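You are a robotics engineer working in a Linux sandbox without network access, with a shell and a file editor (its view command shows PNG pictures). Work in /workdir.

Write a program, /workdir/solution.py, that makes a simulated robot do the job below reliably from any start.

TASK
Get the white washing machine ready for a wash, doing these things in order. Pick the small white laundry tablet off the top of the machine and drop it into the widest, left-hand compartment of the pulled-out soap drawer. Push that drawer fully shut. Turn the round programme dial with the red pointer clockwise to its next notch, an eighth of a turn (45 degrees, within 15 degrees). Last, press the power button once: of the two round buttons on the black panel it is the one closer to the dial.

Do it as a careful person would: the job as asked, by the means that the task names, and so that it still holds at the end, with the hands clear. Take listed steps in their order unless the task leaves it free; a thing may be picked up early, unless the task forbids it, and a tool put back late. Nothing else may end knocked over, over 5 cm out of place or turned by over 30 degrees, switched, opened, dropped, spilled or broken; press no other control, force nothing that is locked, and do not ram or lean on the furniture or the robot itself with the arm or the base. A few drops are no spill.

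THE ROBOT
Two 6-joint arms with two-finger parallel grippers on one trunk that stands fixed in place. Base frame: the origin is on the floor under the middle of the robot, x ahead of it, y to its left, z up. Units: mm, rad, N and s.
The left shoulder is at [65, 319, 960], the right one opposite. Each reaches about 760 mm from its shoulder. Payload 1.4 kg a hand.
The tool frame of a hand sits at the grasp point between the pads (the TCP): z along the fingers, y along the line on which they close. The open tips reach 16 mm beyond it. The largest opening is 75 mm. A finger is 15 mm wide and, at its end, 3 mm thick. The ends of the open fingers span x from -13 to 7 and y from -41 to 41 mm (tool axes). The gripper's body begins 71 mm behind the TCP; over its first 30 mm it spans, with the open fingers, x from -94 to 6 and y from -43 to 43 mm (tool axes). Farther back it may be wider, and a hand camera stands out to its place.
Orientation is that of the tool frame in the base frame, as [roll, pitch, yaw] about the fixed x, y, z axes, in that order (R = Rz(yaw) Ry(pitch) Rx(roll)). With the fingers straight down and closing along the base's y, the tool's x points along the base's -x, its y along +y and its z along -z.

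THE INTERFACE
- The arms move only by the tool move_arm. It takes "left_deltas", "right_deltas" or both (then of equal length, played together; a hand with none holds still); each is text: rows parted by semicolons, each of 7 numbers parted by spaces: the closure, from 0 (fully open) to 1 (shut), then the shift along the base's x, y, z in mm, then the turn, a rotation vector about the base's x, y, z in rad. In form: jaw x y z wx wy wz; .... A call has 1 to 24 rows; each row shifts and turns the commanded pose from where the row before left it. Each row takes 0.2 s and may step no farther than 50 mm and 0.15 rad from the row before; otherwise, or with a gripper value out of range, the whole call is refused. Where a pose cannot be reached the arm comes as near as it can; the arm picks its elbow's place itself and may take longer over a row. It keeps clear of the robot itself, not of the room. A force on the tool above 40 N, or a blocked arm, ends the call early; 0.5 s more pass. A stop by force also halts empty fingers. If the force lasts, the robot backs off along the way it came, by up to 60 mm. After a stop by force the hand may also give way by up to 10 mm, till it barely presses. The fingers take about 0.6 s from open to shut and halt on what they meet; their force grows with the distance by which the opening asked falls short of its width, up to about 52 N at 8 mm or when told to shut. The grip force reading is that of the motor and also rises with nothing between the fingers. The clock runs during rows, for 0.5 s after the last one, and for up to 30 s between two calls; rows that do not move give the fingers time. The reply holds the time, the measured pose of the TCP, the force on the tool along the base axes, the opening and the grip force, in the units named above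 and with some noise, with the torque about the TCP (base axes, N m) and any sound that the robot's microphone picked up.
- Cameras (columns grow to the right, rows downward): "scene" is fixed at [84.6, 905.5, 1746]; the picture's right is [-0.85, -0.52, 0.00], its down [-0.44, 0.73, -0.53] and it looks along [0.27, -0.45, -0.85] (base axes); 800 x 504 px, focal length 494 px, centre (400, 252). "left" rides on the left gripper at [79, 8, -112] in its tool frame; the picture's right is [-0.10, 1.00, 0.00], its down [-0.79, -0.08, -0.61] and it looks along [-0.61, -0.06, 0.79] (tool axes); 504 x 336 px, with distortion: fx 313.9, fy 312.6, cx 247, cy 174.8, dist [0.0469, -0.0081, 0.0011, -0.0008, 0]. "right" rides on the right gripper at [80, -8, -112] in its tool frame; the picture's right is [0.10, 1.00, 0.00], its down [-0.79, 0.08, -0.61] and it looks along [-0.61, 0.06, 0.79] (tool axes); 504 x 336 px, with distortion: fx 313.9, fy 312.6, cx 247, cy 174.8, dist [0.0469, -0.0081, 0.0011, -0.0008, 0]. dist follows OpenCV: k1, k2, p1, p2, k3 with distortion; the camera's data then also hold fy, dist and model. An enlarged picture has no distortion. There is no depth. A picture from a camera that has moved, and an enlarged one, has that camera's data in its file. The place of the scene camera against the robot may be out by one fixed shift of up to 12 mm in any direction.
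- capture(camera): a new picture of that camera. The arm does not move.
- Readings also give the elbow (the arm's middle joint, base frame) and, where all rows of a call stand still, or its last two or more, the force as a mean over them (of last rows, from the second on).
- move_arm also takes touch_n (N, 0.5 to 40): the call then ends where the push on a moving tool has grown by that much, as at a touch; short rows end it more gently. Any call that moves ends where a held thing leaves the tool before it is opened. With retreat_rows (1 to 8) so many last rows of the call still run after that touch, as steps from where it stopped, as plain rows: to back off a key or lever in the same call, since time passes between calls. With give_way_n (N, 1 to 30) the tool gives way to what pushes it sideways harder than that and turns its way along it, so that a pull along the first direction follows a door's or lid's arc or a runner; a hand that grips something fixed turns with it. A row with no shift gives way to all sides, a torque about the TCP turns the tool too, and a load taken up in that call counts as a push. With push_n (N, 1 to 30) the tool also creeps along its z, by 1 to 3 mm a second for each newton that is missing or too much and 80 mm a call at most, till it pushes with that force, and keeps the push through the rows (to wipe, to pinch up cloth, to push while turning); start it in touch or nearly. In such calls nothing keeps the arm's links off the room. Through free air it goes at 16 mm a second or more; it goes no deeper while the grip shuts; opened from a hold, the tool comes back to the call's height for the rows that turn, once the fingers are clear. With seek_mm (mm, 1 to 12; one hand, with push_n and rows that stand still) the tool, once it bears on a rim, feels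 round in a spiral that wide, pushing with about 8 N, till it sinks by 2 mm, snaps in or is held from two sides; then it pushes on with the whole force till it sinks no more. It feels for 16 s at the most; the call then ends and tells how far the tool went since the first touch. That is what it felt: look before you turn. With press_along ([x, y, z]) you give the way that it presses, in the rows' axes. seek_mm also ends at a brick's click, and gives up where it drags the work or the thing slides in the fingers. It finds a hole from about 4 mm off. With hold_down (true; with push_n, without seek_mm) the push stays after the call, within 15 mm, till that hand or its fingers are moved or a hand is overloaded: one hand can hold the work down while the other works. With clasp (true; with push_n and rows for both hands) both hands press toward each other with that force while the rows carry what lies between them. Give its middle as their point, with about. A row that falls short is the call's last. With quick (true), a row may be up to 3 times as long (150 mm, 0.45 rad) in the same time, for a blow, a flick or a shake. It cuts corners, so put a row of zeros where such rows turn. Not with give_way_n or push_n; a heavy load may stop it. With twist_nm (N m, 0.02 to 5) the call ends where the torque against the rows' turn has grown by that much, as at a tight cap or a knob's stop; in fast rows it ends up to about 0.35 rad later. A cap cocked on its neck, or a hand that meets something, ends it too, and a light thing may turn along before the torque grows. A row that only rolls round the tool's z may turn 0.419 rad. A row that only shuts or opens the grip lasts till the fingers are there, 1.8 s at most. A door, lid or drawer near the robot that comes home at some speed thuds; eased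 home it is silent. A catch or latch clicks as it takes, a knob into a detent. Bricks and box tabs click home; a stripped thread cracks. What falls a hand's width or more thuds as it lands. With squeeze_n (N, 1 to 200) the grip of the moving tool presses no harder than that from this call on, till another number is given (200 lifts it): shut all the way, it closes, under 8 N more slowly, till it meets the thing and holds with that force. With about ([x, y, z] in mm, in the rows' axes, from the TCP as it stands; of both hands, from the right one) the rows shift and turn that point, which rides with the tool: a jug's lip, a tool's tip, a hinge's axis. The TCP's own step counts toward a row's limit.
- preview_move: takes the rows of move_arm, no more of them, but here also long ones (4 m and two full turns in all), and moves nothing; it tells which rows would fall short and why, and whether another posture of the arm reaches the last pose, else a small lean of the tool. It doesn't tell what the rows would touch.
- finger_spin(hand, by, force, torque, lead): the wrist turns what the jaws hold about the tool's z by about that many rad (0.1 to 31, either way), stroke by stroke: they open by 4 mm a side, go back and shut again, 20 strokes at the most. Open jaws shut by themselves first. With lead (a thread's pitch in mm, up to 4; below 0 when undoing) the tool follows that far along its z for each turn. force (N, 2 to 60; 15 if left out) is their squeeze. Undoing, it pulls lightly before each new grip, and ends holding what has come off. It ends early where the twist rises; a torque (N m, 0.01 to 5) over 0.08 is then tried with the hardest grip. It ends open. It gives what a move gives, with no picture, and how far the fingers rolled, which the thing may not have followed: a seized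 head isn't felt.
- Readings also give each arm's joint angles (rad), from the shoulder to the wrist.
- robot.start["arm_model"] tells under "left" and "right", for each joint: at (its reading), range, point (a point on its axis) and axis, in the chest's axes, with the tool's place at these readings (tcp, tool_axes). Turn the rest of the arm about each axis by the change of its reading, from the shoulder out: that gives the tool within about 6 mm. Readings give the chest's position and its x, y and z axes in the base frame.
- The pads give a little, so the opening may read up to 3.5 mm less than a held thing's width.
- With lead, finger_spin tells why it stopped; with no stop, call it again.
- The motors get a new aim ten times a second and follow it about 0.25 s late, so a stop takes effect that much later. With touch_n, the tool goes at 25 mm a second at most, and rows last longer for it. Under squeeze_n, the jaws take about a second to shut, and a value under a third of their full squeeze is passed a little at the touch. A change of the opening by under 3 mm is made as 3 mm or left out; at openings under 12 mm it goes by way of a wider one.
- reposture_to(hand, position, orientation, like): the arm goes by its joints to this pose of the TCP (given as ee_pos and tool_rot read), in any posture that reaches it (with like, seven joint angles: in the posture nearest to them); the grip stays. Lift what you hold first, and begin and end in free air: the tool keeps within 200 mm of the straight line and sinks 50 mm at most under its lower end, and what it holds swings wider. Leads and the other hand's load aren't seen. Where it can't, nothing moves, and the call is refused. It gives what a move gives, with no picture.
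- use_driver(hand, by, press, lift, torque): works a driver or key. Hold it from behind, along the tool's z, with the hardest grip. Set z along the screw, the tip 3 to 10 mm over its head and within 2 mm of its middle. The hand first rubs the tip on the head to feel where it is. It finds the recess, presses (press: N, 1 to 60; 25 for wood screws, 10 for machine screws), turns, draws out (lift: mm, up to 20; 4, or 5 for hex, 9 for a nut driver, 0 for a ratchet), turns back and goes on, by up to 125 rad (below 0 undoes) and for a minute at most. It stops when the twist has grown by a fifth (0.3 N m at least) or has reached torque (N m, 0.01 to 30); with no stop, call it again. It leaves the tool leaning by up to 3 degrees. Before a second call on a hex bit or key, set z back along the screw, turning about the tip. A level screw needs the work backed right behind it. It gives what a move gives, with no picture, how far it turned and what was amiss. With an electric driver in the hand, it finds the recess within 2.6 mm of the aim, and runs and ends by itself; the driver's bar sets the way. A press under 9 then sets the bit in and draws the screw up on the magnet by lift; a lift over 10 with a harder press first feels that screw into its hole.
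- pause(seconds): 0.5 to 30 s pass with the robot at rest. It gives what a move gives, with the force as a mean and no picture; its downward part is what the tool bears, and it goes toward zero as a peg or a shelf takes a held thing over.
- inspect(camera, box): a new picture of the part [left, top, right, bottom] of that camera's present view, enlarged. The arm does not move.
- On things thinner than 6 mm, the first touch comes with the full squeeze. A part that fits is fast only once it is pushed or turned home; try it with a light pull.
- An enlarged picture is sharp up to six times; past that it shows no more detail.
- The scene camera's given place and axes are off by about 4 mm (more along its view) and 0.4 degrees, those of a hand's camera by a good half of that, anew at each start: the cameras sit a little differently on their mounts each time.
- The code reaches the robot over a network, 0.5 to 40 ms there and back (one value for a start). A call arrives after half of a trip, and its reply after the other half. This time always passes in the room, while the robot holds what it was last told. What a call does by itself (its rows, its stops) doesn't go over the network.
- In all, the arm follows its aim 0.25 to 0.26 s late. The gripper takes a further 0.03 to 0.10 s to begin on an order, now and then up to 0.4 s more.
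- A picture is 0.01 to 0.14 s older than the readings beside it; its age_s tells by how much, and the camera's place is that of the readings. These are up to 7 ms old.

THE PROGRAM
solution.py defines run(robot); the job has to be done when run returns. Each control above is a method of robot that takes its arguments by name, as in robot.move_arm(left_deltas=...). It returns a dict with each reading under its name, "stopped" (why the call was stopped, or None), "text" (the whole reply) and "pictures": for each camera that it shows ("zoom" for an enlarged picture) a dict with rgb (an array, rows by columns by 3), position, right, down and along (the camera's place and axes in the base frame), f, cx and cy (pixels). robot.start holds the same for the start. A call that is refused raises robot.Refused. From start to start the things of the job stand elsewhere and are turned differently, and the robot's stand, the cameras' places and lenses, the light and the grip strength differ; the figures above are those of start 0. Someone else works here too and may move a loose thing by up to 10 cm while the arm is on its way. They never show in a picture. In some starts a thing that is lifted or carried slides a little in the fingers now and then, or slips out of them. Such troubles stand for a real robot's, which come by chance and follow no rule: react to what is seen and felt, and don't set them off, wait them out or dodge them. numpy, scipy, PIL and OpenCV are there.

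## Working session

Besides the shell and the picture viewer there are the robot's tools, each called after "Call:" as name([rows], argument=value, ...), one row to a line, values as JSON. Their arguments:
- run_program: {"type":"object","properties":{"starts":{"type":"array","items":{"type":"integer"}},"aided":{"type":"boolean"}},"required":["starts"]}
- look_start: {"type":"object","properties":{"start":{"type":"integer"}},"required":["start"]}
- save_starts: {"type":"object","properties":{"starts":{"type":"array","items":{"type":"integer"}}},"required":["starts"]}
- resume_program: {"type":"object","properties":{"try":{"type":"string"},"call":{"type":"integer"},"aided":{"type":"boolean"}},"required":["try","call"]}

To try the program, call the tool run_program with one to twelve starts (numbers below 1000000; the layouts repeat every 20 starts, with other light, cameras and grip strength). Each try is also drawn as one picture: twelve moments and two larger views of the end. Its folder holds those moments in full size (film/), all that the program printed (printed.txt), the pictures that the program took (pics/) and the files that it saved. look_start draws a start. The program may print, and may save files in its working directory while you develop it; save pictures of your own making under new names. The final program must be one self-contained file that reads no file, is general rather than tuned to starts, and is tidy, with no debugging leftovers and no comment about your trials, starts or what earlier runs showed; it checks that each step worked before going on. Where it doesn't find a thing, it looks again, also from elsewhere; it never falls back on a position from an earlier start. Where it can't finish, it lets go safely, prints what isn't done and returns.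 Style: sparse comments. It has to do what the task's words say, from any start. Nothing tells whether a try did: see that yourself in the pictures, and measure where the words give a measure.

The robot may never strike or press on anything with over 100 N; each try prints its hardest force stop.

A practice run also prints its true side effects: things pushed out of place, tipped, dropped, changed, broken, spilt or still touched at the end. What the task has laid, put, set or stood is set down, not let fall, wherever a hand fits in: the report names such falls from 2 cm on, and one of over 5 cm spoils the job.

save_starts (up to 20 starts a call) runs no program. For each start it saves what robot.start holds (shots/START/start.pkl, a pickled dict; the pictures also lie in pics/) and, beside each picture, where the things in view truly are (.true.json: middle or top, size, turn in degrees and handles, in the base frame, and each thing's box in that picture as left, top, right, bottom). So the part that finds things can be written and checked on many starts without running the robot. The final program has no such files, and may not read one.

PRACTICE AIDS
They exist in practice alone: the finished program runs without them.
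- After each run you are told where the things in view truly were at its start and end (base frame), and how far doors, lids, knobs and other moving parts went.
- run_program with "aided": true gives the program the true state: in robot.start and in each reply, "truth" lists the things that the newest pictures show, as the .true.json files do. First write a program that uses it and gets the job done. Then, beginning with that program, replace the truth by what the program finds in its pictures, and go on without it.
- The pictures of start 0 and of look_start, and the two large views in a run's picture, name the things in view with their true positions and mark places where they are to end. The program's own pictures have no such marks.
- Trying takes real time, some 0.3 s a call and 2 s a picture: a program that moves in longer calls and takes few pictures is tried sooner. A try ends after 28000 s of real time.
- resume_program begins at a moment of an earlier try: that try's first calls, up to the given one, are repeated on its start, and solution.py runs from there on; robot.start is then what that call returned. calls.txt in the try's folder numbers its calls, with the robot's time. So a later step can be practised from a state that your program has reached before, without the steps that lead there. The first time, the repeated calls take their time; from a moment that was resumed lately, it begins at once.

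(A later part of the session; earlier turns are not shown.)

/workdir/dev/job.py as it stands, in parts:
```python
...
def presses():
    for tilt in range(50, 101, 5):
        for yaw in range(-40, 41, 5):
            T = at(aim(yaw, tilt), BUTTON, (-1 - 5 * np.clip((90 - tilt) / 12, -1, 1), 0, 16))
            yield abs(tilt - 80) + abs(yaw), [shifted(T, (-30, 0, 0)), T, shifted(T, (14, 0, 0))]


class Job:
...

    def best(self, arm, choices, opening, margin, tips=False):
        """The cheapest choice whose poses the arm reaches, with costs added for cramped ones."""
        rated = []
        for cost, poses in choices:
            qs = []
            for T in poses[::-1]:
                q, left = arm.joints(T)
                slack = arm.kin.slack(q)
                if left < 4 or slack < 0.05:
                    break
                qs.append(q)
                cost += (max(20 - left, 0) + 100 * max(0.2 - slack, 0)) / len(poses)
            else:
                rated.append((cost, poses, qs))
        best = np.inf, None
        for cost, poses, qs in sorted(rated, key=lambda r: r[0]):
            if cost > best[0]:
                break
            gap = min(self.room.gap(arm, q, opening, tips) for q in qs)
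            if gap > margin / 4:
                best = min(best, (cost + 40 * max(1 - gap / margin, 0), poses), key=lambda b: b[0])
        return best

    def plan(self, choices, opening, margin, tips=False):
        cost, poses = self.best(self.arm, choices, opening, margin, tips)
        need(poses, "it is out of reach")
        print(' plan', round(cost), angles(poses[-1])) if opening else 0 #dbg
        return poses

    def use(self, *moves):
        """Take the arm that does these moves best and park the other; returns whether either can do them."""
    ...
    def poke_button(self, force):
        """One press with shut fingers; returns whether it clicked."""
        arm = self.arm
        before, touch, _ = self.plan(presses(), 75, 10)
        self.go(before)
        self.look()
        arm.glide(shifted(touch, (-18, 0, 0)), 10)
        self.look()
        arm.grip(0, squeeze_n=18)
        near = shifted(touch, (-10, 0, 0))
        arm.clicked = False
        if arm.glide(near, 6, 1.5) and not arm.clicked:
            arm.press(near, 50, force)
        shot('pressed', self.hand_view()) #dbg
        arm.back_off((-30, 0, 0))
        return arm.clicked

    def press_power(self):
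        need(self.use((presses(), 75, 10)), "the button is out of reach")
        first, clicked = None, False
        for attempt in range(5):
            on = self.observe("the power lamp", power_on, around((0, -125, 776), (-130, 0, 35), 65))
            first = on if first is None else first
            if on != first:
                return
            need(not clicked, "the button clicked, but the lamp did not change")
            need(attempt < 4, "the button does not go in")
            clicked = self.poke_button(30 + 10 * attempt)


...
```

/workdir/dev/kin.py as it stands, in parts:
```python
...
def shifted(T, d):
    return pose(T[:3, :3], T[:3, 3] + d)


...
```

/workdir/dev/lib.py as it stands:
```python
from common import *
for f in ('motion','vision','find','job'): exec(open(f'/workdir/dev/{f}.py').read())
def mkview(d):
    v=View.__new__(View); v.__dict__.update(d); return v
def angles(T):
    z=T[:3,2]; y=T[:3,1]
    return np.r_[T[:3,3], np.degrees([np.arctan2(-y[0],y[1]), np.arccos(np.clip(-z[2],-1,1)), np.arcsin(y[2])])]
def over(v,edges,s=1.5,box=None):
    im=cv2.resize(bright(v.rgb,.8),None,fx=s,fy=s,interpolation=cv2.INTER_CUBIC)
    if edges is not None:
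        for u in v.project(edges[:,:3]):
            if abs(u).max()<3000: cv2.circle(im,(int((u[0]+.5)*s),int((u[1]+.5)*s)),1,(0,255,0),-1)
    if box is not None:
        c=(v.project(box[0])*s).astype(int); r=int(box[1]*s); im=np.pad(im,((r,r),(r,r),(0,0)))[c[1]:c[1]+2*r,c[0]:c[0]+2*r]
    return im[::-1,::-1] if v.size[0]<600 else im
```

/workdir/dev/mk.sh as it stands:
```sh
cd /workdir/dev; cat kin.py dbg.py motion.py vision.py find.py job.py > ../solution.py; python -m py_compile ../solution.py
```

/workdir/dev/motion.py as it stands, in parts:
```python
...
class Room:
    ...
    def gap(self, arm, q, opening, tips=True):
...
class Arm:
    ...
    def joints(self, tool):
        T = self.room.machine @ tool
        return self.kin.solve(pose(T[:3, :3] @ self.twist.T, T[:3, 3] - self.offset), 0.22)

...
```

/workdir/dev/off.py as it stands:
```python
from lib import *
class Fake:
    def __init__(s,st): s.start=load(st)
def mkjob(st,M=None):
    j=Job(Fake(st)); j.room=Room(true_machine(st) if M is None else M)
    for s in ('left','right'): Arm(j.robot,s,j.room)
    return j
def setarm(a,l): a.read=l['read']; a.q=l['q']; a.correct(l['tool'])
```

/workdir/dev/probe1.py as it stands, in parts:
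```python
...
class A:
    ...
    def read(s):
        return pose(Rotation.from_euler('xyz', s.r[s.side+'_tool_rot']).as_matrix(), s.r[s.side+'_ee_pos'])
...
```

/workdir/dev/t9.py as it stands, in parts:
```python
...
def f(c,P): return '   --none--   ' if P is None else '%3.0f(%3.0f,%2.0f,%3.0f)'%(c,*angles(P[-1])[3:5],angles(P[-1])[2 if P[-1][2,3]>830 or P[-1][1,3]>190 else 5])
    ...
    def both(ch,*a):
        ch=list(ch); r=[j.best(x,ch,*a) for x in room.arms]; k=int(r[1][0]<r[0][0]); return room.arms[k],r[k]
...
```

```bash
cd /workdir/dev; cat vision.py find.py; cat dbg.py; cat t9.py
```

```text
class View:
    """A picture with its camera, placed in the frame that `frame` maps into the base frame."""

    def __init__(self, picture, frame=np.eye(4)):
        self.rgb = np.ascontiguousarray(picture["rgb"])
        axes = np.array([picture["right"], picture["down"], picture["along"]], float).T
        self.camera = inverse(frame) @ pose(Rotation.from_matrix(axes).as_matrix(), picture["position"])
        self.f = np.array([picture["f"], picture.get("fy", picture["f"])], float)
        self.centre = np.array([picture["cx"], picture["cy"]]) - 0.5
        self.dist = picture.get("dist")
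        self.size = np.array(self.rgb.shape[1::-1])
        self.light = np.log(self.rgb.astype(np.float32).mean(2) + 25)
        self.free = np.ones(self.rgb.shape[:2], np.uint8)

    def pixels(self, v):
        """Pixels of points given in the camera's axes."""
        xy = v[..., :2] / np.maximum(v[..., 2:], 1.0)
        if self.dist is not None:
            r2 = np.minimum((xy ** 2).sum(-1, keepdims=True), 2.0)
            xy = xy * (1 + self.dist[0] * r2 + self.dist[1] * r2 * r2)
        return xy * self.f + self.centre

    def project(self, pts):
        return self.pixels(apply(inverse(self.camera), pts))

    def sample(self, image, uv):
        return ndimage.map_coordinates(image, [uv[..., 1], uv[..., 0]], order=1, mode="nearest")

    def shows(self, uv, border=3):
        inside = ((uv > border) & (uv < self.size - 1 - border)).all(-1)
        ij = np.clip(uv, 0, self.size - 1).astype(int)
        return inside & (self.free[ij[..., 1], ij[..., 0]] > 0)

    def hide_fingers(self, tool, width):
        """Mask the gripper; tool is the hand's pose in the view's frame."""
        mask = np.zeros_like(self.free)
        tip = [(5, 0, 17), (5, 2, 17), (-13, 0, 16), (4, 6, -5), (4, 0, -55), (-48, 0, -34), (-60, 0, -60)]
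        root = [(4, 6, -5), (4, 0, -5), (2, 25, -45), (2, 26, -61), (-30, 26, -75), (-60, 0, -75), (4, 0, -60)]
        parts = [np.array(p) * (1, s, 1) + (0, s * width / 2, 0) for p in (tip, root) for s in (-1, 1)]
        parts.append([(x, y, z) for x, z in ((2, -56), (7, -90), (-60, -90)) for y in (-50, 50)])
        for part in parts:
            cv2.fillConvexPoly(mask, cv2.convexHull(self.project(apply(tool, part)).astype(np.int32)), 1)
        reach = 2 * int(self.f[0] / 40) + 1
        self.free = 1 - cv2.dilate(mask, cv2.getStructuringElement(cv2.MORPH_ELLIPSE, (reach, reach)))


def line(a, b, kind=0, step=8.0):
    """Samples of an edge: place, direction, kind. Kind 0 is any step in brightness, 1 is brighter on the left
    (as seen going from a to b), 2 is a thin bright ridge."""
    a, b = np.array(a, float), np.array(b, float)
    length = np.linalg.norm(b - a)
    n = max(int(length / step), 2)
    return np.array([[*(a + (b - a) * (i + 0.5) / n), *((b - a) / length), kind] for i in range(n)])


def ring(centre, radius, kind=0, n=20):
    """Samples of a circle on the machine's front; kind 1 is brighter inside."""
    a = np.arange(n) * 2 * np.pi / n
    out = np.c_[0 * a, -np.cos(a), np.sin(a)]
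    return np.c_[centre + radius * out, 0 * a, np.sin(a), np.cos(a), np.full(n, kind)]


def placed(T, edges):
    return np.c_[apply(T, edges[:, :3]), edges[:, 3:6] @ T[:3, :3].T, edges[:, 6]]


def unhidden(pts, eye, boxes):
    """Which points are not hidden from the eye by these boxes."""
    lo, hi = np.array(boxes, float).transpose(1, 0, 2)
    d = (eye - pts)[:, None] + 1e-6
    a, b = (lo - pts[:, None]) / d, (hi - pts[:, None]) / d
    enter, leave = np.minimum(a, b).max(2), np.maximum(a, b).min(2)
    return ~((enter < leave) & (leave > 0) & (enter < 1)).any(1)


def moved(x, pivot):
    """The motion by x[:3] mm and x[3:] degrees about a pivot."""
    R = turn(np.radians(x[3:]))
    return pose(R, pivot - R @ pivot + x[:3])


class Matcher:
    """Finds the small motion of a model that lays its edges onto those of a view."""
    BINS = 16

    def __init__(self, view, faint=0.012):
        self.view, self.faint = view, faint
        light = cv2.GaussianBlur(view.light, (0, 0), 1.0)
        self.smooth = light
        gx, gy = cv2.Sobel(light, cv2.CV_32F, 1, 0) / 8, cv2.Sobel(light, cv2.CV_32F, 0, 1) / 8
        size = np.hypot(gx, gy) + 1e-9
        rows, cols = np.indices(size.shape, np.float32)
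        beside = [cv2.remap(size, cols + s * gx / size, rows + s * gy / size, cv2.INTER_LINEAR) for s in (-1, 1)]
        self.strength = size ** 2 / (size ** 2 + faint ** 2) * (size >= np.maximum(*beside)) * view.free
        self.angle = np.arctan2(gy, gx)
        self.maps = {}

    def near(self, blur):
        """Per edge direction, how near each pixel is to such an edge: first with the sign of the step, then without."""
        if blur not in self.maps:
            shrink = max(int(blur / 1.5), 1)
            k = np.arange(-int(2.5 * blur / shrink), int(2.5 * blur / shrink) + 1)
            bell = np.exp(-0.5 * (k * shrink / blur) ** 2).astype(np.float32)
            maps = []
            for b in range(self.BINS):
                off = (self.angle - b * 2 * np.pi / self.BINS + np.pi) % (2 * np.pi) - np.pi
                m = (self.strength * np.exp(-0.5 * (off / 0.25) ** 2)).astype(np.float32)
                m = cv2.resize(m, None, fx=1 / shrink, fy=1 / shrink, interpolation=cv2.INTER_AREA) * shrink
                maps.append(cv2.sepFilter2D(m, -1, bell, bell) / bell.sum())
            maps = np.array(maps)
            maps = np.minimum(np.concatenate([maps, maps + np.roll(maps, self.BINS // 2, 0)]), 1.0)
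            self.maps[blur] = maps - 0.5 * np.tile(maps[:self.BINS].mean(0), (2 * self.BINS, 1, 1)), shrink
        return self.maps[blur]

    def normals(self, edges):
        uv = self.view.project(edges[:, :3])
        t = self.view.project(edges[:, :3] + 0.5 * edges[:, 3:6]) - uv
        t /= np.linalg.norm(t, axis=1, keepdims=True) + 1e-9
        return uv, np.c_[t[:, 1], -t[:, 0]]

    def scores(self, edges, motions, pivot, blur):
        """Mean match of the edges under each motion."""
        maps, shrink = self.near(blur)
        n = self.normals(edges)[1]
        bins = np.round(np.arctan2(n[:, 1], n[:, 0]) / (2 * np.pi) * self.BINS).astype(int) % self.BINS
        bins += self.BINS * (edges[:, 6] != 1)
        R = Rotation.from_rotvec(np.radians(motions[:, 3:])).as_matrix()
        C = inverse(self.view.camera)
        v = (edges[:, :3] - pivot) @ (C[:3, :3] @ R).transpose(0, 2, 1) + apply(C, pivot + motions[:, :3])[:, None]
        uv = self.view.pixels(v.astype(np.float32))
        ij = np.clip((uv + 0.5) / shrink, 0, np.array(maps.shape[:0:-1]) - 1).astype(int)
        return np.where(self.view.shows(uv, 0), maps[bins, ij[..., 1], ij[..., 0]], 0.25).mean(1)

    def search(self, edges, pivot, sigma, blurs, seed):
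        """A likely motion, found by drawing many and narrowing down on the best."""
        rng = np.random.default_rng(seed)
        edges = edges[::len(edges) // 120 + 1]
        x = rng.normal(0, 1, (2000, 6))
        for i, blur in enumerate(blurs):
            for _ in range(4):
                worth = self.scores(edges, x * sigma, pivot, blur) - 0.003 * (x ** 2).sum(1)
                best = x[np.argsort(-worth)[:40]]
                steps = best[rng.integers(40, size=400)] - best[rng.integers(40, size=400)]
                steps = steps * rng.uniform(0, 0.8, (400, 1)) + rng.normal(0, 0.12 * 0.6 ** i, (400, 6))
                x = np.vstack([best, np.tile(best, (10, 1)) + steps])
        return best[0] * sigma

    def offsets(self, edges, reach):
        """For each sample: its pixel, the way along its normal to the picture's edge, and that edge's worth."""
        uv, n = self.normals(edges)
        s = np.arange(-reach - 2, reach + 2.01, 0.5)
        t = np.c_[-n[:, 1], n[:, 0]]
        across = np.mean([self.view.sample(self.smooth, (uv + k * t)[:, None] + s[:, None] * n[:, None])
                          for k in (-1.5, 0, 1.5)], 0)
        slope = (across[:, 5:-3] - across[:, 3:-5])
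        ridge = (across[:, 4:-4] - np.maximum(across[:, :-8], across[:, 8:]))
        kind = edges[:, 6:7]
        response = np.where(kind == 0, abs(slope), np.where(kind == 1, slope, ridge)).clip(0)
        s = s[4:-4]
        peak = response == ndimage.maximum_filter1d(response, 5, axis=1)
        peak[:, [0, -1]] = False
        worth = peak * response / (response + self.faint) * np.exp(-0.5 * (s / reach) ** 2)
        j, i = np.clip(worth.argmax(1), 1, len(s) - 2), np.arange(len(uv))
        a, b, c = response[i, j - 1], response[i, j], response[i, j + 1]
        way = s[j] + 0.25 * np.clip((c - a) / np.maximum(2 * b - a - c, 1e-6), -2, 2)
        return uv, way, (worth.max(1) > 0) * b ** 2 / (b ** 2 + self.faint ** 2) * self.view.shows(uv)

    def slopes(self, edges, pivot, x):
        """Pixels that each sample moves along its normal for each part of the motion."""
        uv, n = self.normals(placed(moved(x, pivot), edges))
        return np.array([((self.view.project(apply(moved(x + d * 0.05, pivot), edges[:, :3])) - uv) * n).sum(1) / 0.05
                         for d in np.eye(6)]).T

    def refine(self, edges, pivot, sigma, x, slop):
        """Returns the motion, the share of the edges in view that it matches, and how many those are."""
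        for reach in (5, 4, 3, 3):
            _, way, worth = self.offsets(placed(moved(x, pivot), edges), reach * slop)
            J, dx = self.slopes(edges, pivot, x), np.zeros(6)
            for _ in range(5):
                w = worth / (1 + ((way - J @ dx) / (0.35 * reach * slop)) ** 2) ** 2 / (2.5 * slop) ** 2
                dx = np.linalg.solve(J.T @ (J * w[:, None]) + np.diag(1 / sigma ** 2), J.T @ (w * way) - x / sigma ** 2)
            x = x + dx
        count, shown = self.matched(placed(moved(x, pivot), edges), slop)
        return x, count / max(shown, 1), count

    def matched(self, edges, slop):
        """How many samples lie on an edge of the picture, and how many are in view."""
        uv, way, worth = self.offsets(edges, 3 * slop)
        return (worth * np.exp(-0.5 * (way / (1.3 * slop)) ** 2)).sum(), self.view.shows(uv).sum()

    def fit(self, edges, pivot, sigma, blurs=(14, 8, 5, 3), slop=1.5, tries=6):
        """The best of several searches, tried again along the directions that the view fixes least."""
        def merit(found):
            x, share, count = found
            return count * (1 - 0.5 / max(share, 0.01)) / len(edges) - 0.003 * ((x / sigma) ** 2).sum()

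        sigma = np.array(sigma, float)
        starts = [np.zeros(6)] + [self.search(edges, pivot, sigma, blurs[seed % 2:], seed) for seed in range(tries)]
        best = max((self.refine(edges, pivot, sigma, x, slop) for x in starts), key=merit)
        J = self.slopes(edges, pivot, best[0]) * sigma
        loose = np.linalg.eigh(J.T @ J)[1].T[:2] * sigma
        starts = [best[0] + k * d for d in loose for k in (-2, -1.3, -0.6, 0.6, 1.3, 2)]
        return max([best] + [self.refine(edges, pivot, sigma, x, slop) for x in starts], key=merit)


def machine_edges():
    edges = [line((-1, -295, 847), (-1, 285, 847), 0, 12), line((1, 90, 829), (1, 280, 829), 0, 10),
             line((10, 294, 847), (490, 294, 847), 0, 15), line((10, -305, 847), (490, -305, 847), 0, 15),
             line((502, -295, 847), (502, 285, 847), 0, 20),
             line((-1, -280, 820.5), (-1, 60, 820.5), 0, 12), line((-1, -100, 727), (-1, 60, 727), 0, 10),
             line((-1, 73.5, 735), (-1, 73.5, 812)),
             line((-1.5, -106.3, 732), (-1.5, -106.3, 810), 1, 4), line((-1.5, -109, 814.6), (-1.5, -262, 814.6), 1, 7),
             line((-1.5, -255, 727.3), (-1.5, -109, 727.3), 1, 7), line((-1.5, -279.6, 808), (-1.5, -279.6, 785), 1, 5),
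             ring(DIAL, 20.3), ring(DIAL + (2, 0, 0), 24), ring(BUTTON, 8.6, 1, 24), ring(BUTTON - (0, 105, 0), 8.6, 1, 12)]
    return np.vstack(edges)


def drawer_edges(out):
    edges = [line((-1.6, 85, 821), (-1.6, 283, 821), 0, 10), line((18.7, 85, 821), (18.7, 283, 821), 0, 10),
             line((-1.6, 85, 733), (-1.6, 283, 733), 0, 15), line((-27.5, 130, 767), (-27.5, 240, 767), 0, 10)]
    edges += [line((0.4, y, 738), (0.4, y, 815)) for y in (79.3, 289.2)]
    edges += [line((-23, y, 767), (-4, y, 767), 0, 6) for y in (125, 245.3)]
    edges += [line((32, y, 814), (198, y, 814), 2) for y in (96, 138, 182, 266.7)]
    edges = np.vstack(edges) - (out, 0, 0, 0, 0, 0, 0)
    return edges[edges[:, 0] < 0.5]


def in_sight(edges, view, out, border=25):
    """The edges that the machine and its drawer do not hide, in the picture or just outside it."""
    slid = [((4, 82, 736), (16, 286, 818)), ((20, 95.5, 738), (190, 96.5, 810)), ((20, 266, 738), (190, 267, 810)),
            ((-25, 128, 755), (0, 242, 763))]
    boxes = [((4, -301, 0), (497, 290, 844)), ((-19, -16, 760), (0, 16, 792))]
    boxes += [(np.subtract(lo, (out, 0, 0)), np.subtract(hi, (out, 0, 0))) for lo, hi in slid]
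    uv, depth = view.project(edges[:, :3]), apply(inverse(view.camera), edges[:, :3])[:, 2]
    near = ((uv > -border) & (uv < view.size + border)).all(1) & (depth > 40)
    keep = np.flatnonzero(near & unhidden(edges[:, :3], view.camera[:3, 3], boxes))
    return edges[keep[np.sort(np.unique(uv[keep] // (view.f[0] / 130), axis=0, return_index=True)[1])]]


def machine_guesses(view, count=10, cell=6.0):
    """Poses at which the level edges of the top and the drawer show in the picture, seen as from above."""
    xs, ys = np.meshgrid(np.arange(-800, 1900, cell / 2), np.arange(-1700, 1800, cell / 2))
    model = np.vstack([machine_edges(), drawer_edges(DRAWER_OUT)])
    model = model[(model[:, 2] > 813) & (model[:, 5] == 0) & (model[:, 6] != 1)][::2]
    layers = []
    for z in (817.0, 847.0):
        flat, uv = copy.copy(view), view.project(np.dstack([xs, ys, 0 * xs + z]))
        flat.light, flat.free = view.sample(view.light, uv), view.shows(uv)
        layers.append(Matcher(flat).near(3)[0][Matcher.BINS:])
    pad, fits = int(600 / cell), []
    rows, cols = np.array(layers[0].shape[1:]) - 2 * pad
    headings = np.radians(np.arange(-100, 101, 2.0))
    for heading in headings:
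        edges = placed(pose(turn([0, 0, heading])), model)
        bins = np.round(np.arctan2(edges[:, 3], -edges[:, 4]) / (2 * np.pi) * Matcher.BINS).astype(int)
        at = np.round(edges[:, :2] / cell).astype(int) + pad
        fits.append(sum(layers[int(z > 840)][b, i:i + rows, j:j + cols] for (j, i), z, b in zip(at, edges[:, 2], bins)))
    fits = np.array(fits)
    peaks = np.argwhere(fits == ndimage.maximum_filter(fits, 5))
    peaks = peaks[np.argsort(-fits[tuple(peaks.T)])[:count]]
    return [pose(turn([0, 0, headings[h]]), (xs[0, 2 * (j + pad)], ys[2 * (i + pad), 0], 0)) for h, i, j in peaks]


def find_machine(picture):
    """The machine's pose in the base frame and the share of its edges matched."""
    view = View(picture)
    matcher, eye, best = Matcher(view), view.camera, (None, 0.0, 0.0)
    pivot = np.array([0, 150, 830.0])
    for machine in machine_guesses(view):
        for sigma in ((10, 10, 7, 0.3, 0.3, 2), (5, 5, 7, 0.3, 0.3, 1)):
            view.camera = inverse(machine) @ eye
            edges = in_sight(np.vstack([machine_edges(), drawer_edges(DRAWER_OUT)]), view, DRAWER_OUT)
            if len(edges) < 50:
                break
            x, share, count = matcher.fit(edges, pivot, sigma, (6, 3), 1.2)
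            machine = machine @ moved(x * (1, 1, 0, 0, 0, 1), pivot)
            if share < 0.4:
                break
        else:
            best = max(best, (machine, share, count), key=lambda b: b[2])
        if best[1] > 0.7 and best[2] > 200:
            break
    return best[:2]


def tablet_edges(place, eye, round_by=2.5):
    """Outline and top edges of the tablet lying at a pose (its foot's middle), as seen from the eye."""
    half, middle = np.array(TABLET) / 2 - round_by, UP * TABLET[2] / 2
    look, edges = apply(inverse(place), eye) - middle, []
    for along in range(3):
        d, u, v = np.roll(np.eye(3), -along, 0)
        for a, b in ((u, v), (-u, v), (u, -v), (-u, -v)):
            spine = (a + b) * half
            facing = [(look - spine) @ n > round_by for n in (a, b)]
            if facing[0] != facing[1]:
                out = np.cross(d, look - spine)
                out, step = out * np.sign(out @ (b if facing[0] else a)), 2.5
            elif facing[0] and along < 2:
                out, step = a + b, 5.0
            else:
                continue
            spine = middle + spine + round_by * out / np.linalg.norm(out)
            step *= (0.7 if along == 2 else 1) * np.linalg.norm(look) / np.linalg.norm(np.cross(d, look))
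            edges.append(line(spine - d * half, spine + d * half, 0, step))
    return placed(place, np.vstack(edges))


def colourless(view, place):
    inside = view.project(apply(place, list(product((-9, 0, 9), (-6, 6), (6, 10)))))
    colour = [np.median(view.sample(view.rgb[..., i], inside)) for i in range(3)]
    return min(colour) > 0.68 * max(colour)


def find_tablet(view, lo, hi, floor=TOP, step=2.5):
    """The best place for the tablet between two corners (x, y) on a level surface, and the share of its edges matched."""
    matcher, eye = Matcher(view, 0.008), view.camera[:3, 3]
    xs, ys = np.meshgrid(np.arange(lo[0], hi[0], step), np.arange(lo[1], hi[1], step))
    spots = np.c_[xs.ravel(), ys.ravel(), np.full(xs.size, floor)]
    uv = view.project(spots + 8 * UP)
    busy = cv2.dilate(matcher.strength, np.ones((3, 3)))
    scale = view.f[0] / np.linalg.norm(spots.mean(0) - eye)
    busy = cv2.blur(busy, (int(45 * scale) + 1,) * 2)
    spots = spots[view.shows(uv) & (view.sample(busy, uv) > 0.02)]
    if not len(spots):
        return None, 0.0
    middle, found = spots.mean(0), []
    shifts = np.c_[spots - middle, np.zeros((len(spots), 3))]
    for yaw in np.radians(np.arange(0, 180, 10)):
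        edges = tablet_edges(pose(turn([0, 0, yaw]), middle), eye)[::2]
        worth = matcher.scores(edges, shifts, middle, max(round(1.2 * scale), 2))
        found += [(worth[i], yaw, spots[i]) for i in np.argsort(-worth)[:3]]
    best = None, 0.0
    for _, yaw, spot in sorted(found, key=lambda f: -f[0])[:16]:
        place = pose(turn([0, 0, yaw]), spot)
        edges = tablet_edges(place, eye)
        x, _, count = matcher.refine(edges, spot, np.array([4, 4, 0.01, 0.01, 0.01, 8]), np.zeros(6), max(0.8 * scale, 1))
        if colourless(view, place):
            best = max(best, (moved(x, spot) @ place, count / len(edges)), key=lambda b: b[1])
    return best


def fit_tablet(view, tablet, sigma=(7, 7, 2.5, 0.5, 0.5, 3)):
    """The tablet's pose near a guess and the share of its edges matched; the share is None if it is out of sight."""
    matcher, eye = Matcher(view, 0.008), view.camera[:3, 3]
    edges = tablet_edges(tablet, eye)
    if view.shows(view.project(edges[:, :3])).mean() < 0.6:
        return tablet, None
    x, share, count = matcher.fit(edges, tablet[:3, 3], sigma, (6, 3), 1.3)
    tablet = pose(turn([0, 0, np.radians(x[5])]) @ tablet[:3, :3], tablet[:3, 3] + x[:3])
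    return tablet, colourless(view, tablet) * min(share, count / (0.8 * len(edges)))


def search_tablet(view, lo, hi, floor=TOP, least=0.72):
    tablet = find_tablet(view, lo, hi, floor)[0]
    if tablet is not None:
        tablet, share = fit_tablet(view, tablet, (4, 4, 1.5, 0.5, 0.5, 6))
        print('  search', share and round(share, 2), angles(tablet)[:4]) #dbg
        shot('search', view, tablet_edges(tablet, view.camera[:3, 3]), tablet=tablet) #dbg
        if share and share > least:
            return tablet
    return None


def tablet_in_drawer(view):
    """Whether the tablet shows through the wide compartment's opening."""
    opening = np.zeros_like(view.free)
    rim = view.project(list(product((-160, -5), (188, 261), (814,))))
    view.free &= cv2.fillConvexPoly(opening, cv2.convexHull(rim.astype(np.int32)), 1)
    return search_tablet(view, (-160, 192), (-15, 257), 741) is not None


def drawer_gap(view, most):
    """How far the drawer stands out, from the edges of its front."""
    matcher, counts = Matcher(view), {}
    for out in np.arange(-2, most, 1.0):
        edges = in_sight(drawer_edges(0) - (out, 0, 0, 0, 0, 0, 0), view, out, 0)
        count, shown = matcher.matched(edges, 1.1)
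        counts[out] = count - 0.25 * shown
    return max(counts, key=counts.get)


def pointer_angle(view):
    """Degrees clockwise from the top to the dial's red pointer; None if it does not show."""
    a, r = np.meshgrid(np.radians(np.arange(360)), np.arange(11, 22.5))
    uv = view.project(DIAL + np.dstack([0 * a - 1, -r * np.sin(a), r * np.cos(a)]))
    logs = np.log(view.rgb.astype(np.float32) + 20)
    red = (view.sample(logs[..., 0] - logs[..., 1:].mean(2), uv) * view.shows(uv)).mean(0)
    red = ndimage.gaussian_filter1d(red - np.maximum(np.roll(red, 18), np.roll(red, -18)), 2, mode="wrap")
    print('  pointer', red.argmax(), round(red.max(), 2), round(np.sort(red)[-40], 2)) #dbg
    return int(red.argmax()) if red.max() > 0.1 else None


def power_on(view):
    """Whether the green lamp beside the power button glows; None if it is out of sight."""
    y, z = np.meshgrid(*[np.arange(-7, 7.1, 0.5)] * 2)
    uv = view.project(LAMP + np.dstack([0 * y, y, z]))
    if view.shows(uv).mean() < 0.9:
        return None
    red, green, blue = (view.sample(cv2.GaussianBlur(view.rgb[..., i].astype(np.float32), (0, 0), 0.7), uv) for i in range(3))
    tint = green - (red + blue) / 2
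    print('  lamp', round(green.max() - np.median(green)), round(np.percentile(tint, 92) - np.percentile(tint, 15))) #dbg
    return bool(green.max() - np.median(green) > 70 and np.percentile(tint, 92) - np.percentile(tint, 15) > 5)

import pickle, os
np.set_printoptions(precision=1, suppress=True, linewidth=200)
LOG=[]; SHOTS=[]
def note(tag, arm, extra=None):
    r=arm.reply; s=arm.side
    LOG.append(dict(tag=tag, side=s, read=arm.read, aimed=arm.aimed, q=arm.q, tool=arm.tool, force=r[s+'_contact_force'], torque=r[s+'_wrist_torque'], width=arm.width, time=r['time'], stopped=r.get('stopped'), extra=extra, sag=arm.sag, band=arm.band))
    known=('time','left','right','chest','stops so far')
    odd=[l for l in r.get('text','').split('\n') if l and not l.startswith(known)]
    if odd or r.get('stopped'): print('   call',len(LOG),'says',odd,r.get('stopped'))
def shot(tag, view, edges=None, **more):
    n=len(SHOTS); SHOTS.append(dict(tag=tag, view=dict(view.__dict__), edges=edges, **more))
    im=cv2.resize((255*(view.rgb/255.)**.8).astype(np.uint8),None,fx=1.5,fy=1.5)
    if edges is not None:
        for u in view.project(edges[:,:3]):
            if abs(u).max()<3000: cv2.circle(im,(int((u[0]+.5)*1.5),int((u[1]+.5)*1.5)),1,(0,255,0),-1)
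    if view.size[0]<600: im=np.ascontiguousarray(im[::-1,::-1])
    cv2.putText(im,f'{n} {tag}',(5,25),0,.9,(255,255,0),2)
    cv2.imwrite(f'look{n:02d}.jpg',im[...,::-1])
def dump():
    pickle.dump(dict(log=LOG,shots=SHOTS),open('log.pkl','wb'))
def angles(T):
    z=T[:3,2]; y=T[:3,1]
    return np.r_[T[:3,3], np.degrees([np.arctan2(-y[0],y[1]), np.arccos(np.clip(-z[2],-1,1)), np.arcsin(y[2])])]
_print=print
def print(*a):
    with open('trace.txt','a') as f: _print(*a,file=f)
    s=' '.join(map(str,a))
    if any(k in s for k in ('NOT','RETRY','Not done','Done')): _print(s[:150])
from off import *
import lib
rng=np.random.default_rng(int(sys.argv[2])); 
def f(c,P): return '   --none--   ' if P is None else '%3.0f(%3.0f,%2.0f,%3.0f)'%(c,*angles(P[-1])[3:5],angles(P[-1])[2 if P[-1][2,3]>830 or P[-1][1,3]>190 else 5])
for st in eval(sys.argv[1]):
    j=mkjob(st); room=j.room; t=truth(st)['laundry tablet']
    tab=inverse(room.machine)@pose(turn([0,0,np.radians(t['yaw'])]),np.array(t['centre'])-8*UP)
    if int(sys.argv[2]):
        for a in room.arms: a.offset=rng.normal(0,6,3); a.twist=turn(np.radians(rng.normal(0,2.5,3)))
    def both(ch,*a):
        ch=list(ch); r=[j.best(x,ch,*a) for x in room.arms]; k=int(r[1][0]<r[0][0]); return room.arms[k],r[k]
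    a,g=both(grasps(tab),68,12,False); o=[f'{st:2d} {a.side[0]} ({tab[0,3]:3.0f},{tab[1,3]:3.0f}) grasp',f(*g)]
    if g[1]: o+=['gate',f(*j.best(a,gates(shifted(g[1][1],17*UP)),30,8,False))]
    o+=['drop',f(*j.best(a,drops(),38,8,True)),'peek',f(*j.best(a,peeks(-80),75,35,True))]
    c,P=j.best(a,pushes((-225,-192)),0,15,False); o+=['push',f(c,P)]
    if P:
        T=P[0]; worst=0
        for x in np.linspace(-225,-18,15)[1:]:
            room.out=min(room.out,-x-2); c,P=j.best(a,pushes([x],T),0,15,False); worst=max(worst,c)
            if not P: break
            T=P[0]
        o+=['y%.0f w%.0f'%(apply(T,TIP)[1],worst),f(c,P)]
    room.out=0
    o+=['gap',f(*j.best(a,stations(np.array((0,110,820)),(-75,0,60),30),75,35,True))]
    a,g=both(holds(45),75,10,False); o+=['dial',a.side[0],f(*g)]
    a,g=both(presses(),75,10,False); o+=['btn',a.side[0],f(*g)]
    print(' '.join(o).replace('( ','(').replace(', ',',').replace('  ',' '),flush=True)
```

```bash
cd /workdir/dev; python - <<'E'
s=open('job.py').read()
s=s.replace("[shifted(T, (-30, 0, 0)), T, shifted(T, (14, 0, 0))]","[shifted(T, (-24, 0, 0)), T]")
s=s.replace("def best(self, arm, choices, opening, margin, tips=False):","def best(self, arm, choices, opening, margin, tips=False, spare=20):")
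s=s.replace("cost += (max(20 - left, 0) + 100","cost += (max(spare - left, 0) + 100")
s=s.replace("""    def plan(self, choices, opening, margin, tips=False):
        cost, poses = self.best(self.arm, choices, opening, margin, tips)""","""    def plan(self, choices, opening, margin, tips=False, spare=20):
        cost, poses = self.best(self.arm, choices, opening, margin, tips, spare)""")
s=s.replace("before, touch, _ = self.plan(presses(), 75, 10)","before, touch = self.plan(presses(), 75, 10, spare=45)")
s=s.replace("self.use((presses(), 75, 10))","self.use((presses(), 75, 10, False, 45))")
open('job.py','w').write(s)
s=open('t9.py').read()
s=s.replace("both(presses(),75,10,False); o+=['btn',a.side[0],f(*g)]","both(presses(),75,10,False,45); o+=['btn',a.side[0],f(*g)]+(['left %.0f gap %.0f'%(a.joints(g[1][1])[1], min(room.gap(a,a.joints(T)[0],75,False) for T in g[1]))] if g[1] else [])")
open('t9.py','w').write(s)
E
sh mk.sh; cat off.py; nproc; (for s in 0 1 2 3; do python t9.py 'range(0,20)' $s > /tmp/t9_$s.txt & done; wait); for s in 0 1 2 3; do echo seed $s; sed 's/grasp.*dial/dial/' /tmp/t9_$s.txt; done; grep -c none /tmp/t9_*.txt
```

```text
from lib import *
class Fake:
    def __init__(s,st): s.start=load(st)
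def mkjob(st,M=None):
    j=Job(Fake(st)); j.room=Room(true_machine(st) if M is None else M)
    for s in ('left','right'): Arm(j.robot,s,j.room)
    return j
def setarm(a,l): a.read=l['read']; a.q=l['q']; a.correct(l['tool'])
2
seed 0
 0 l (88,282) dial l 26(-0,78,60) btn l  5(-0,75, 0) left 224 gap 26
 1 l (23,270) dial l  0(-0,86,30) btn r  0(-0,80, 0) left 45 gap 28
 2 r (28,155) dial r 10(-0,80,15) btn r 18(-0,65, 0) left 302 gap 9
 3 l (110,246) dial l 26(-0,78,60) btn l  5(-0,75, 0) left 229 gap 26
 4 r (157,168) dial r 12(-0,80, 0) btn r 25(-0,55, 0) left 326 gap 12
 5 l (30,160) dial l  0(-0,86,30) btn r  0(-0,80, 0) left 45 gap 28
 6 l (125,232) dial l 10(-0,81,30) btn l  0(-0,80, 0) left 134 gap 28
 7 l (105,269) dial l  2(-0,86,30) btn l  0(-0,80, 0) left 67 gap 28
 8 l (18,242) dial l  2(-0,86,30) btn l  0(-0,80, 0) left 67 gap 28
 9 l (128,230) dial l 10(-0,81,30) btn l  0(-0,80, 0) left 134 gap 28
10 l (68,172) dial l  2(-0,86,30) btn l  0(-0,80, 0) left 67 gap 28
11 l (122,183) dial l 26(-0,78,60) btn l  5(-0,75, 0) left 228 gap 26
12 l (43,234) dial l  0(-0,86,30) btn r  0(-0,80, 0) left 45 gap 28
13 l (49,268) dial l  0(-0,86,30) btn r  0(-0,80, 0) left 46 gap 28
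14 l (131,193) dial l 49(-0,76,60) btn l 10(-0,75, 0) left 261 gap 26
15 l (29,225) dial l  0(-0,86,30) btn r  0(-0,80, 0) left 66 gap 28
16 r (103,160) dial r  2(-0,86,30) btn r 10(-0,70, 0) left 287 gap 23
17 l (27,220) dial l  0(-0,86,30) btn r  0(-0,80, 0) left 46 gap 28
18 l (43,231) dial l  0(-0,86,30) btn r  0(-0,80, 0) left 45 gap 28
19 l (65,194) dial l  0(-0,86,30) btn r  0(-0,80, 0) left 45 gap 28
seed 1
 0 l (88,282) dial l 31(-0,76,60) btn l 10(-0,70, 0) left 231 gap 23
 1 l (23,270) dial l  0(-0,86,30) btn r  3(-0,80, 0) left 39 gap 28
 2 r (28,155) dial r 15(-0,80,-15) btn r 25(-0,55, 0) left 306 gap 12
 3 l (110,246) dial l 23(-0,73,45) btn l  0(-0,80, 0) left 224 gap 28
 4 r (157,168) dial r  9(-0,80,15) btn r 25(-0,55, 0) left 325 gap 12
 5 l (30,160) dial l  0(-0,86,30) btn r  0(-0,80, 0) left 53 gap 28
 6 l (125,232) dial l  7(-0,81,30) btn l  0(-0,80, 0) left 122 gap 28
 7 l (105,269) dial l  4(-0,86,30) btn l  0(-0,80, 0) left 71 gap 28
 8 l (18,242) dial l  0(-0,86,30) btn l  0(-0,80, 0) left 67 gap 28
 9 l (128,230) dial l 10(-0,77,30) btn l  0(-0,80, 0) left 144 gap 28
10 l (68,172) dial l  8(-0,81,30) btn l  0(-0,80, 0) left 80 gap 28
11 l (122,183) dial l 26(-0,78,60) btn l  5(-0,75, 0) left 229 gap 26
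12 l (43,234) dial l  0(-0,86,30) btn r  0(-0,80, 0) left 45 gap 28
13 l (49,268) dial l  0(-0,86,30) btn r  0(-0,80, 0) left 44 gap 28
14 l (131,193) dial l 36(-0,76,60) btn l  8(-0,75, 0) left 258 gap 26
15 l (29,225) dial l  0(-0,86,30) btn r  0(-0,80, 0) left 63 gap 28
16 r (103,160) dial r  3(-0,85,15) btn r 10(-0,70, 0) left 294 gap 23
17 l (27,220) dial l  0(-0,86,30) btn r  0(-0,80, 0) left 46 gap 28
18 l (43,231) dial l  0(-0,86,30) btn r  2(-0,80, 0) left 40 gap 28
19 l (65,194) dial l  0(-0,86,30) btn r  0(-0,80, 0) left 53 gap 28
seed 2
 0 l (88,282) dial l 31(-0,76,60) btn l 12(-0,70, 0) left 236 gap 23
 1 l (23,270) dial l  0(-0,86,30) btn r  1(-0,80, 0) left 43 gap 28
 2 r (28,155) dial r 12(-0,80, 0) btn r 20(-0,60, 0) left 300 gap 13
 3 l (110,246) dial l 26(-0,78,60) btn l  5(-0,75, 0) left 234 gap 26
 4 r (157,168) dial r 13(-0,80, 0) btn r 39(-5,55, 0) left 317 gap 8
 5 l (30,160) dial l  0(-0,86,30) btn r  8(-0,80, 0) left 30 gap 28
 6 l (125,232) dial l  8(-0,81,30) btn l  0(-0,80, 0) left 134 gap 28
 7 l (105,269) dial l  4(-0,86,30) btn l  0(-0,80, 0) left 64 gap 28
 8 l (18,242) dial l  0(-0,86,30) btn l  0(-0,80, 0) left 69 gap 28
 9 l (128,230) dial l 13(-0,77,30) btn l  0(-0,80, 0) left 146 gap 28
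10 l (68,172) dial l  3(-0,86,30) btn l  0(-0,80, 0) left 61 gap 28
11 l (122,183) dial l 49(-0,66,45) btn l 10(-0,70, 0) left 238 gap 23
12 l (43,234) dial l  0(-0,86,30) btn r  3(-0,80, 0) left 39 gap 28
13 l (49,268) dial l  0(-0,86,30) btn r  5(-0,80, 0) left 36 gap 28
14 l (131,193) dial l 49(-0,66,45) btn l 10(-0,70, 0) left 263 gap 23
15 l (29,225) dial l  0(-0,86,30) btn r  0(-0,80, 0) left 62 gap 28
16 r (103,160) dial r  3(-0,86,30) btn r 10(-0,70, 0) left 292 gap 23
17 l (27,220) dial l  0(-0,86,30) btn r  0(-0,80, 0) left 49 gap 28
18 l (43,231) dial l  0(-0,86,30) btn r  3(-0,80, 0) left 40 gap 28
19 l (65,194) dial l  0(-0,86,30) btn r  0(-0,80, 0) left 48 gap 28
seed 3
 0 l (88,282) dial l 28(-0,69,45) btn l  5(-0,75, 0) left 234 gap 26
 1 l (23,270) dial l  0(-0,86,30) btn r  0(-0,80, 0) left 55 gap 28
 2 r (28,155) dial r 11(-0,80,15) btn r 15(-0,65, 0) left 298 gap 10
 3 l (110,246) dial l 26(-0,78,60) btn l  5(-0,75, 0) left 223 gap 26
 4 r (157,168) dial r  7(-0,81,30) btn r 25(-0,55, 0) left 317 gap 12
 5 l (30,160) dial l  0(-0,86,30) btn r  0(-0,80, 0) left 54 gap 28
 6 l (125,232) dial l 15(-0,73,30) btn r  0(-0,80, 0) left 60 gap 28
 7 l (105,269) dial l  6(-0,81,30) btn l  0(-0,80, 0) left 74 gap 28
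 8 l (18,242) dial l  1(-0,86,30) btn l  0(-0,80, 0) left 61 gap 28
 9 l (128,230) dial l  4(-0,86,30) btn l  0(-0,80, 0) left 116 gap 28
10 l (68,172) dial l  6(-0,81,30) btn l  0(-0,80, 0) left 62 gap 28
11 l (122,183) dial l 26(-0,78,60) btn l  4(-0,80, 0) left 220 gap 28
12 l (43,234) dial l  0(-0,86,30) btn r  2(-0,80, 0) left 41 gap 28
13 l (49,268) dial l  0(-0,86,30) btn r  0(-0,80, 0) left 47 gap 28
14 l (131,193) dial l 51(-0,66,45) btn l 10(-0,70, 0) left 252 gap 23
15 l (29,225) dial l  0(-0,86,30) btn r  0(-0,80, 0) left 66 gap 28
16 r (103,160) dial r  4(-0,86,30) btn r 10(-0,70, 0) left 287 gap 23
17 l (27,220) dial l  0(-0,86,30) btn r  2(-0,80, 0) left 40 gap 28
18 l (43,231) dial l  0(-0,86,30) btn r  6(-0,80, 0) left 34 gap 28
19 l (65,194) dial l  0(-0,86,30) btn r  1(-0,80, 0) left 43 gap 28
/tmp/t9_0.txt:0
/tmp/t9_1.txt:0
/tmp/t9_2.txt:0
/tmp/t9_3.txt:0
```

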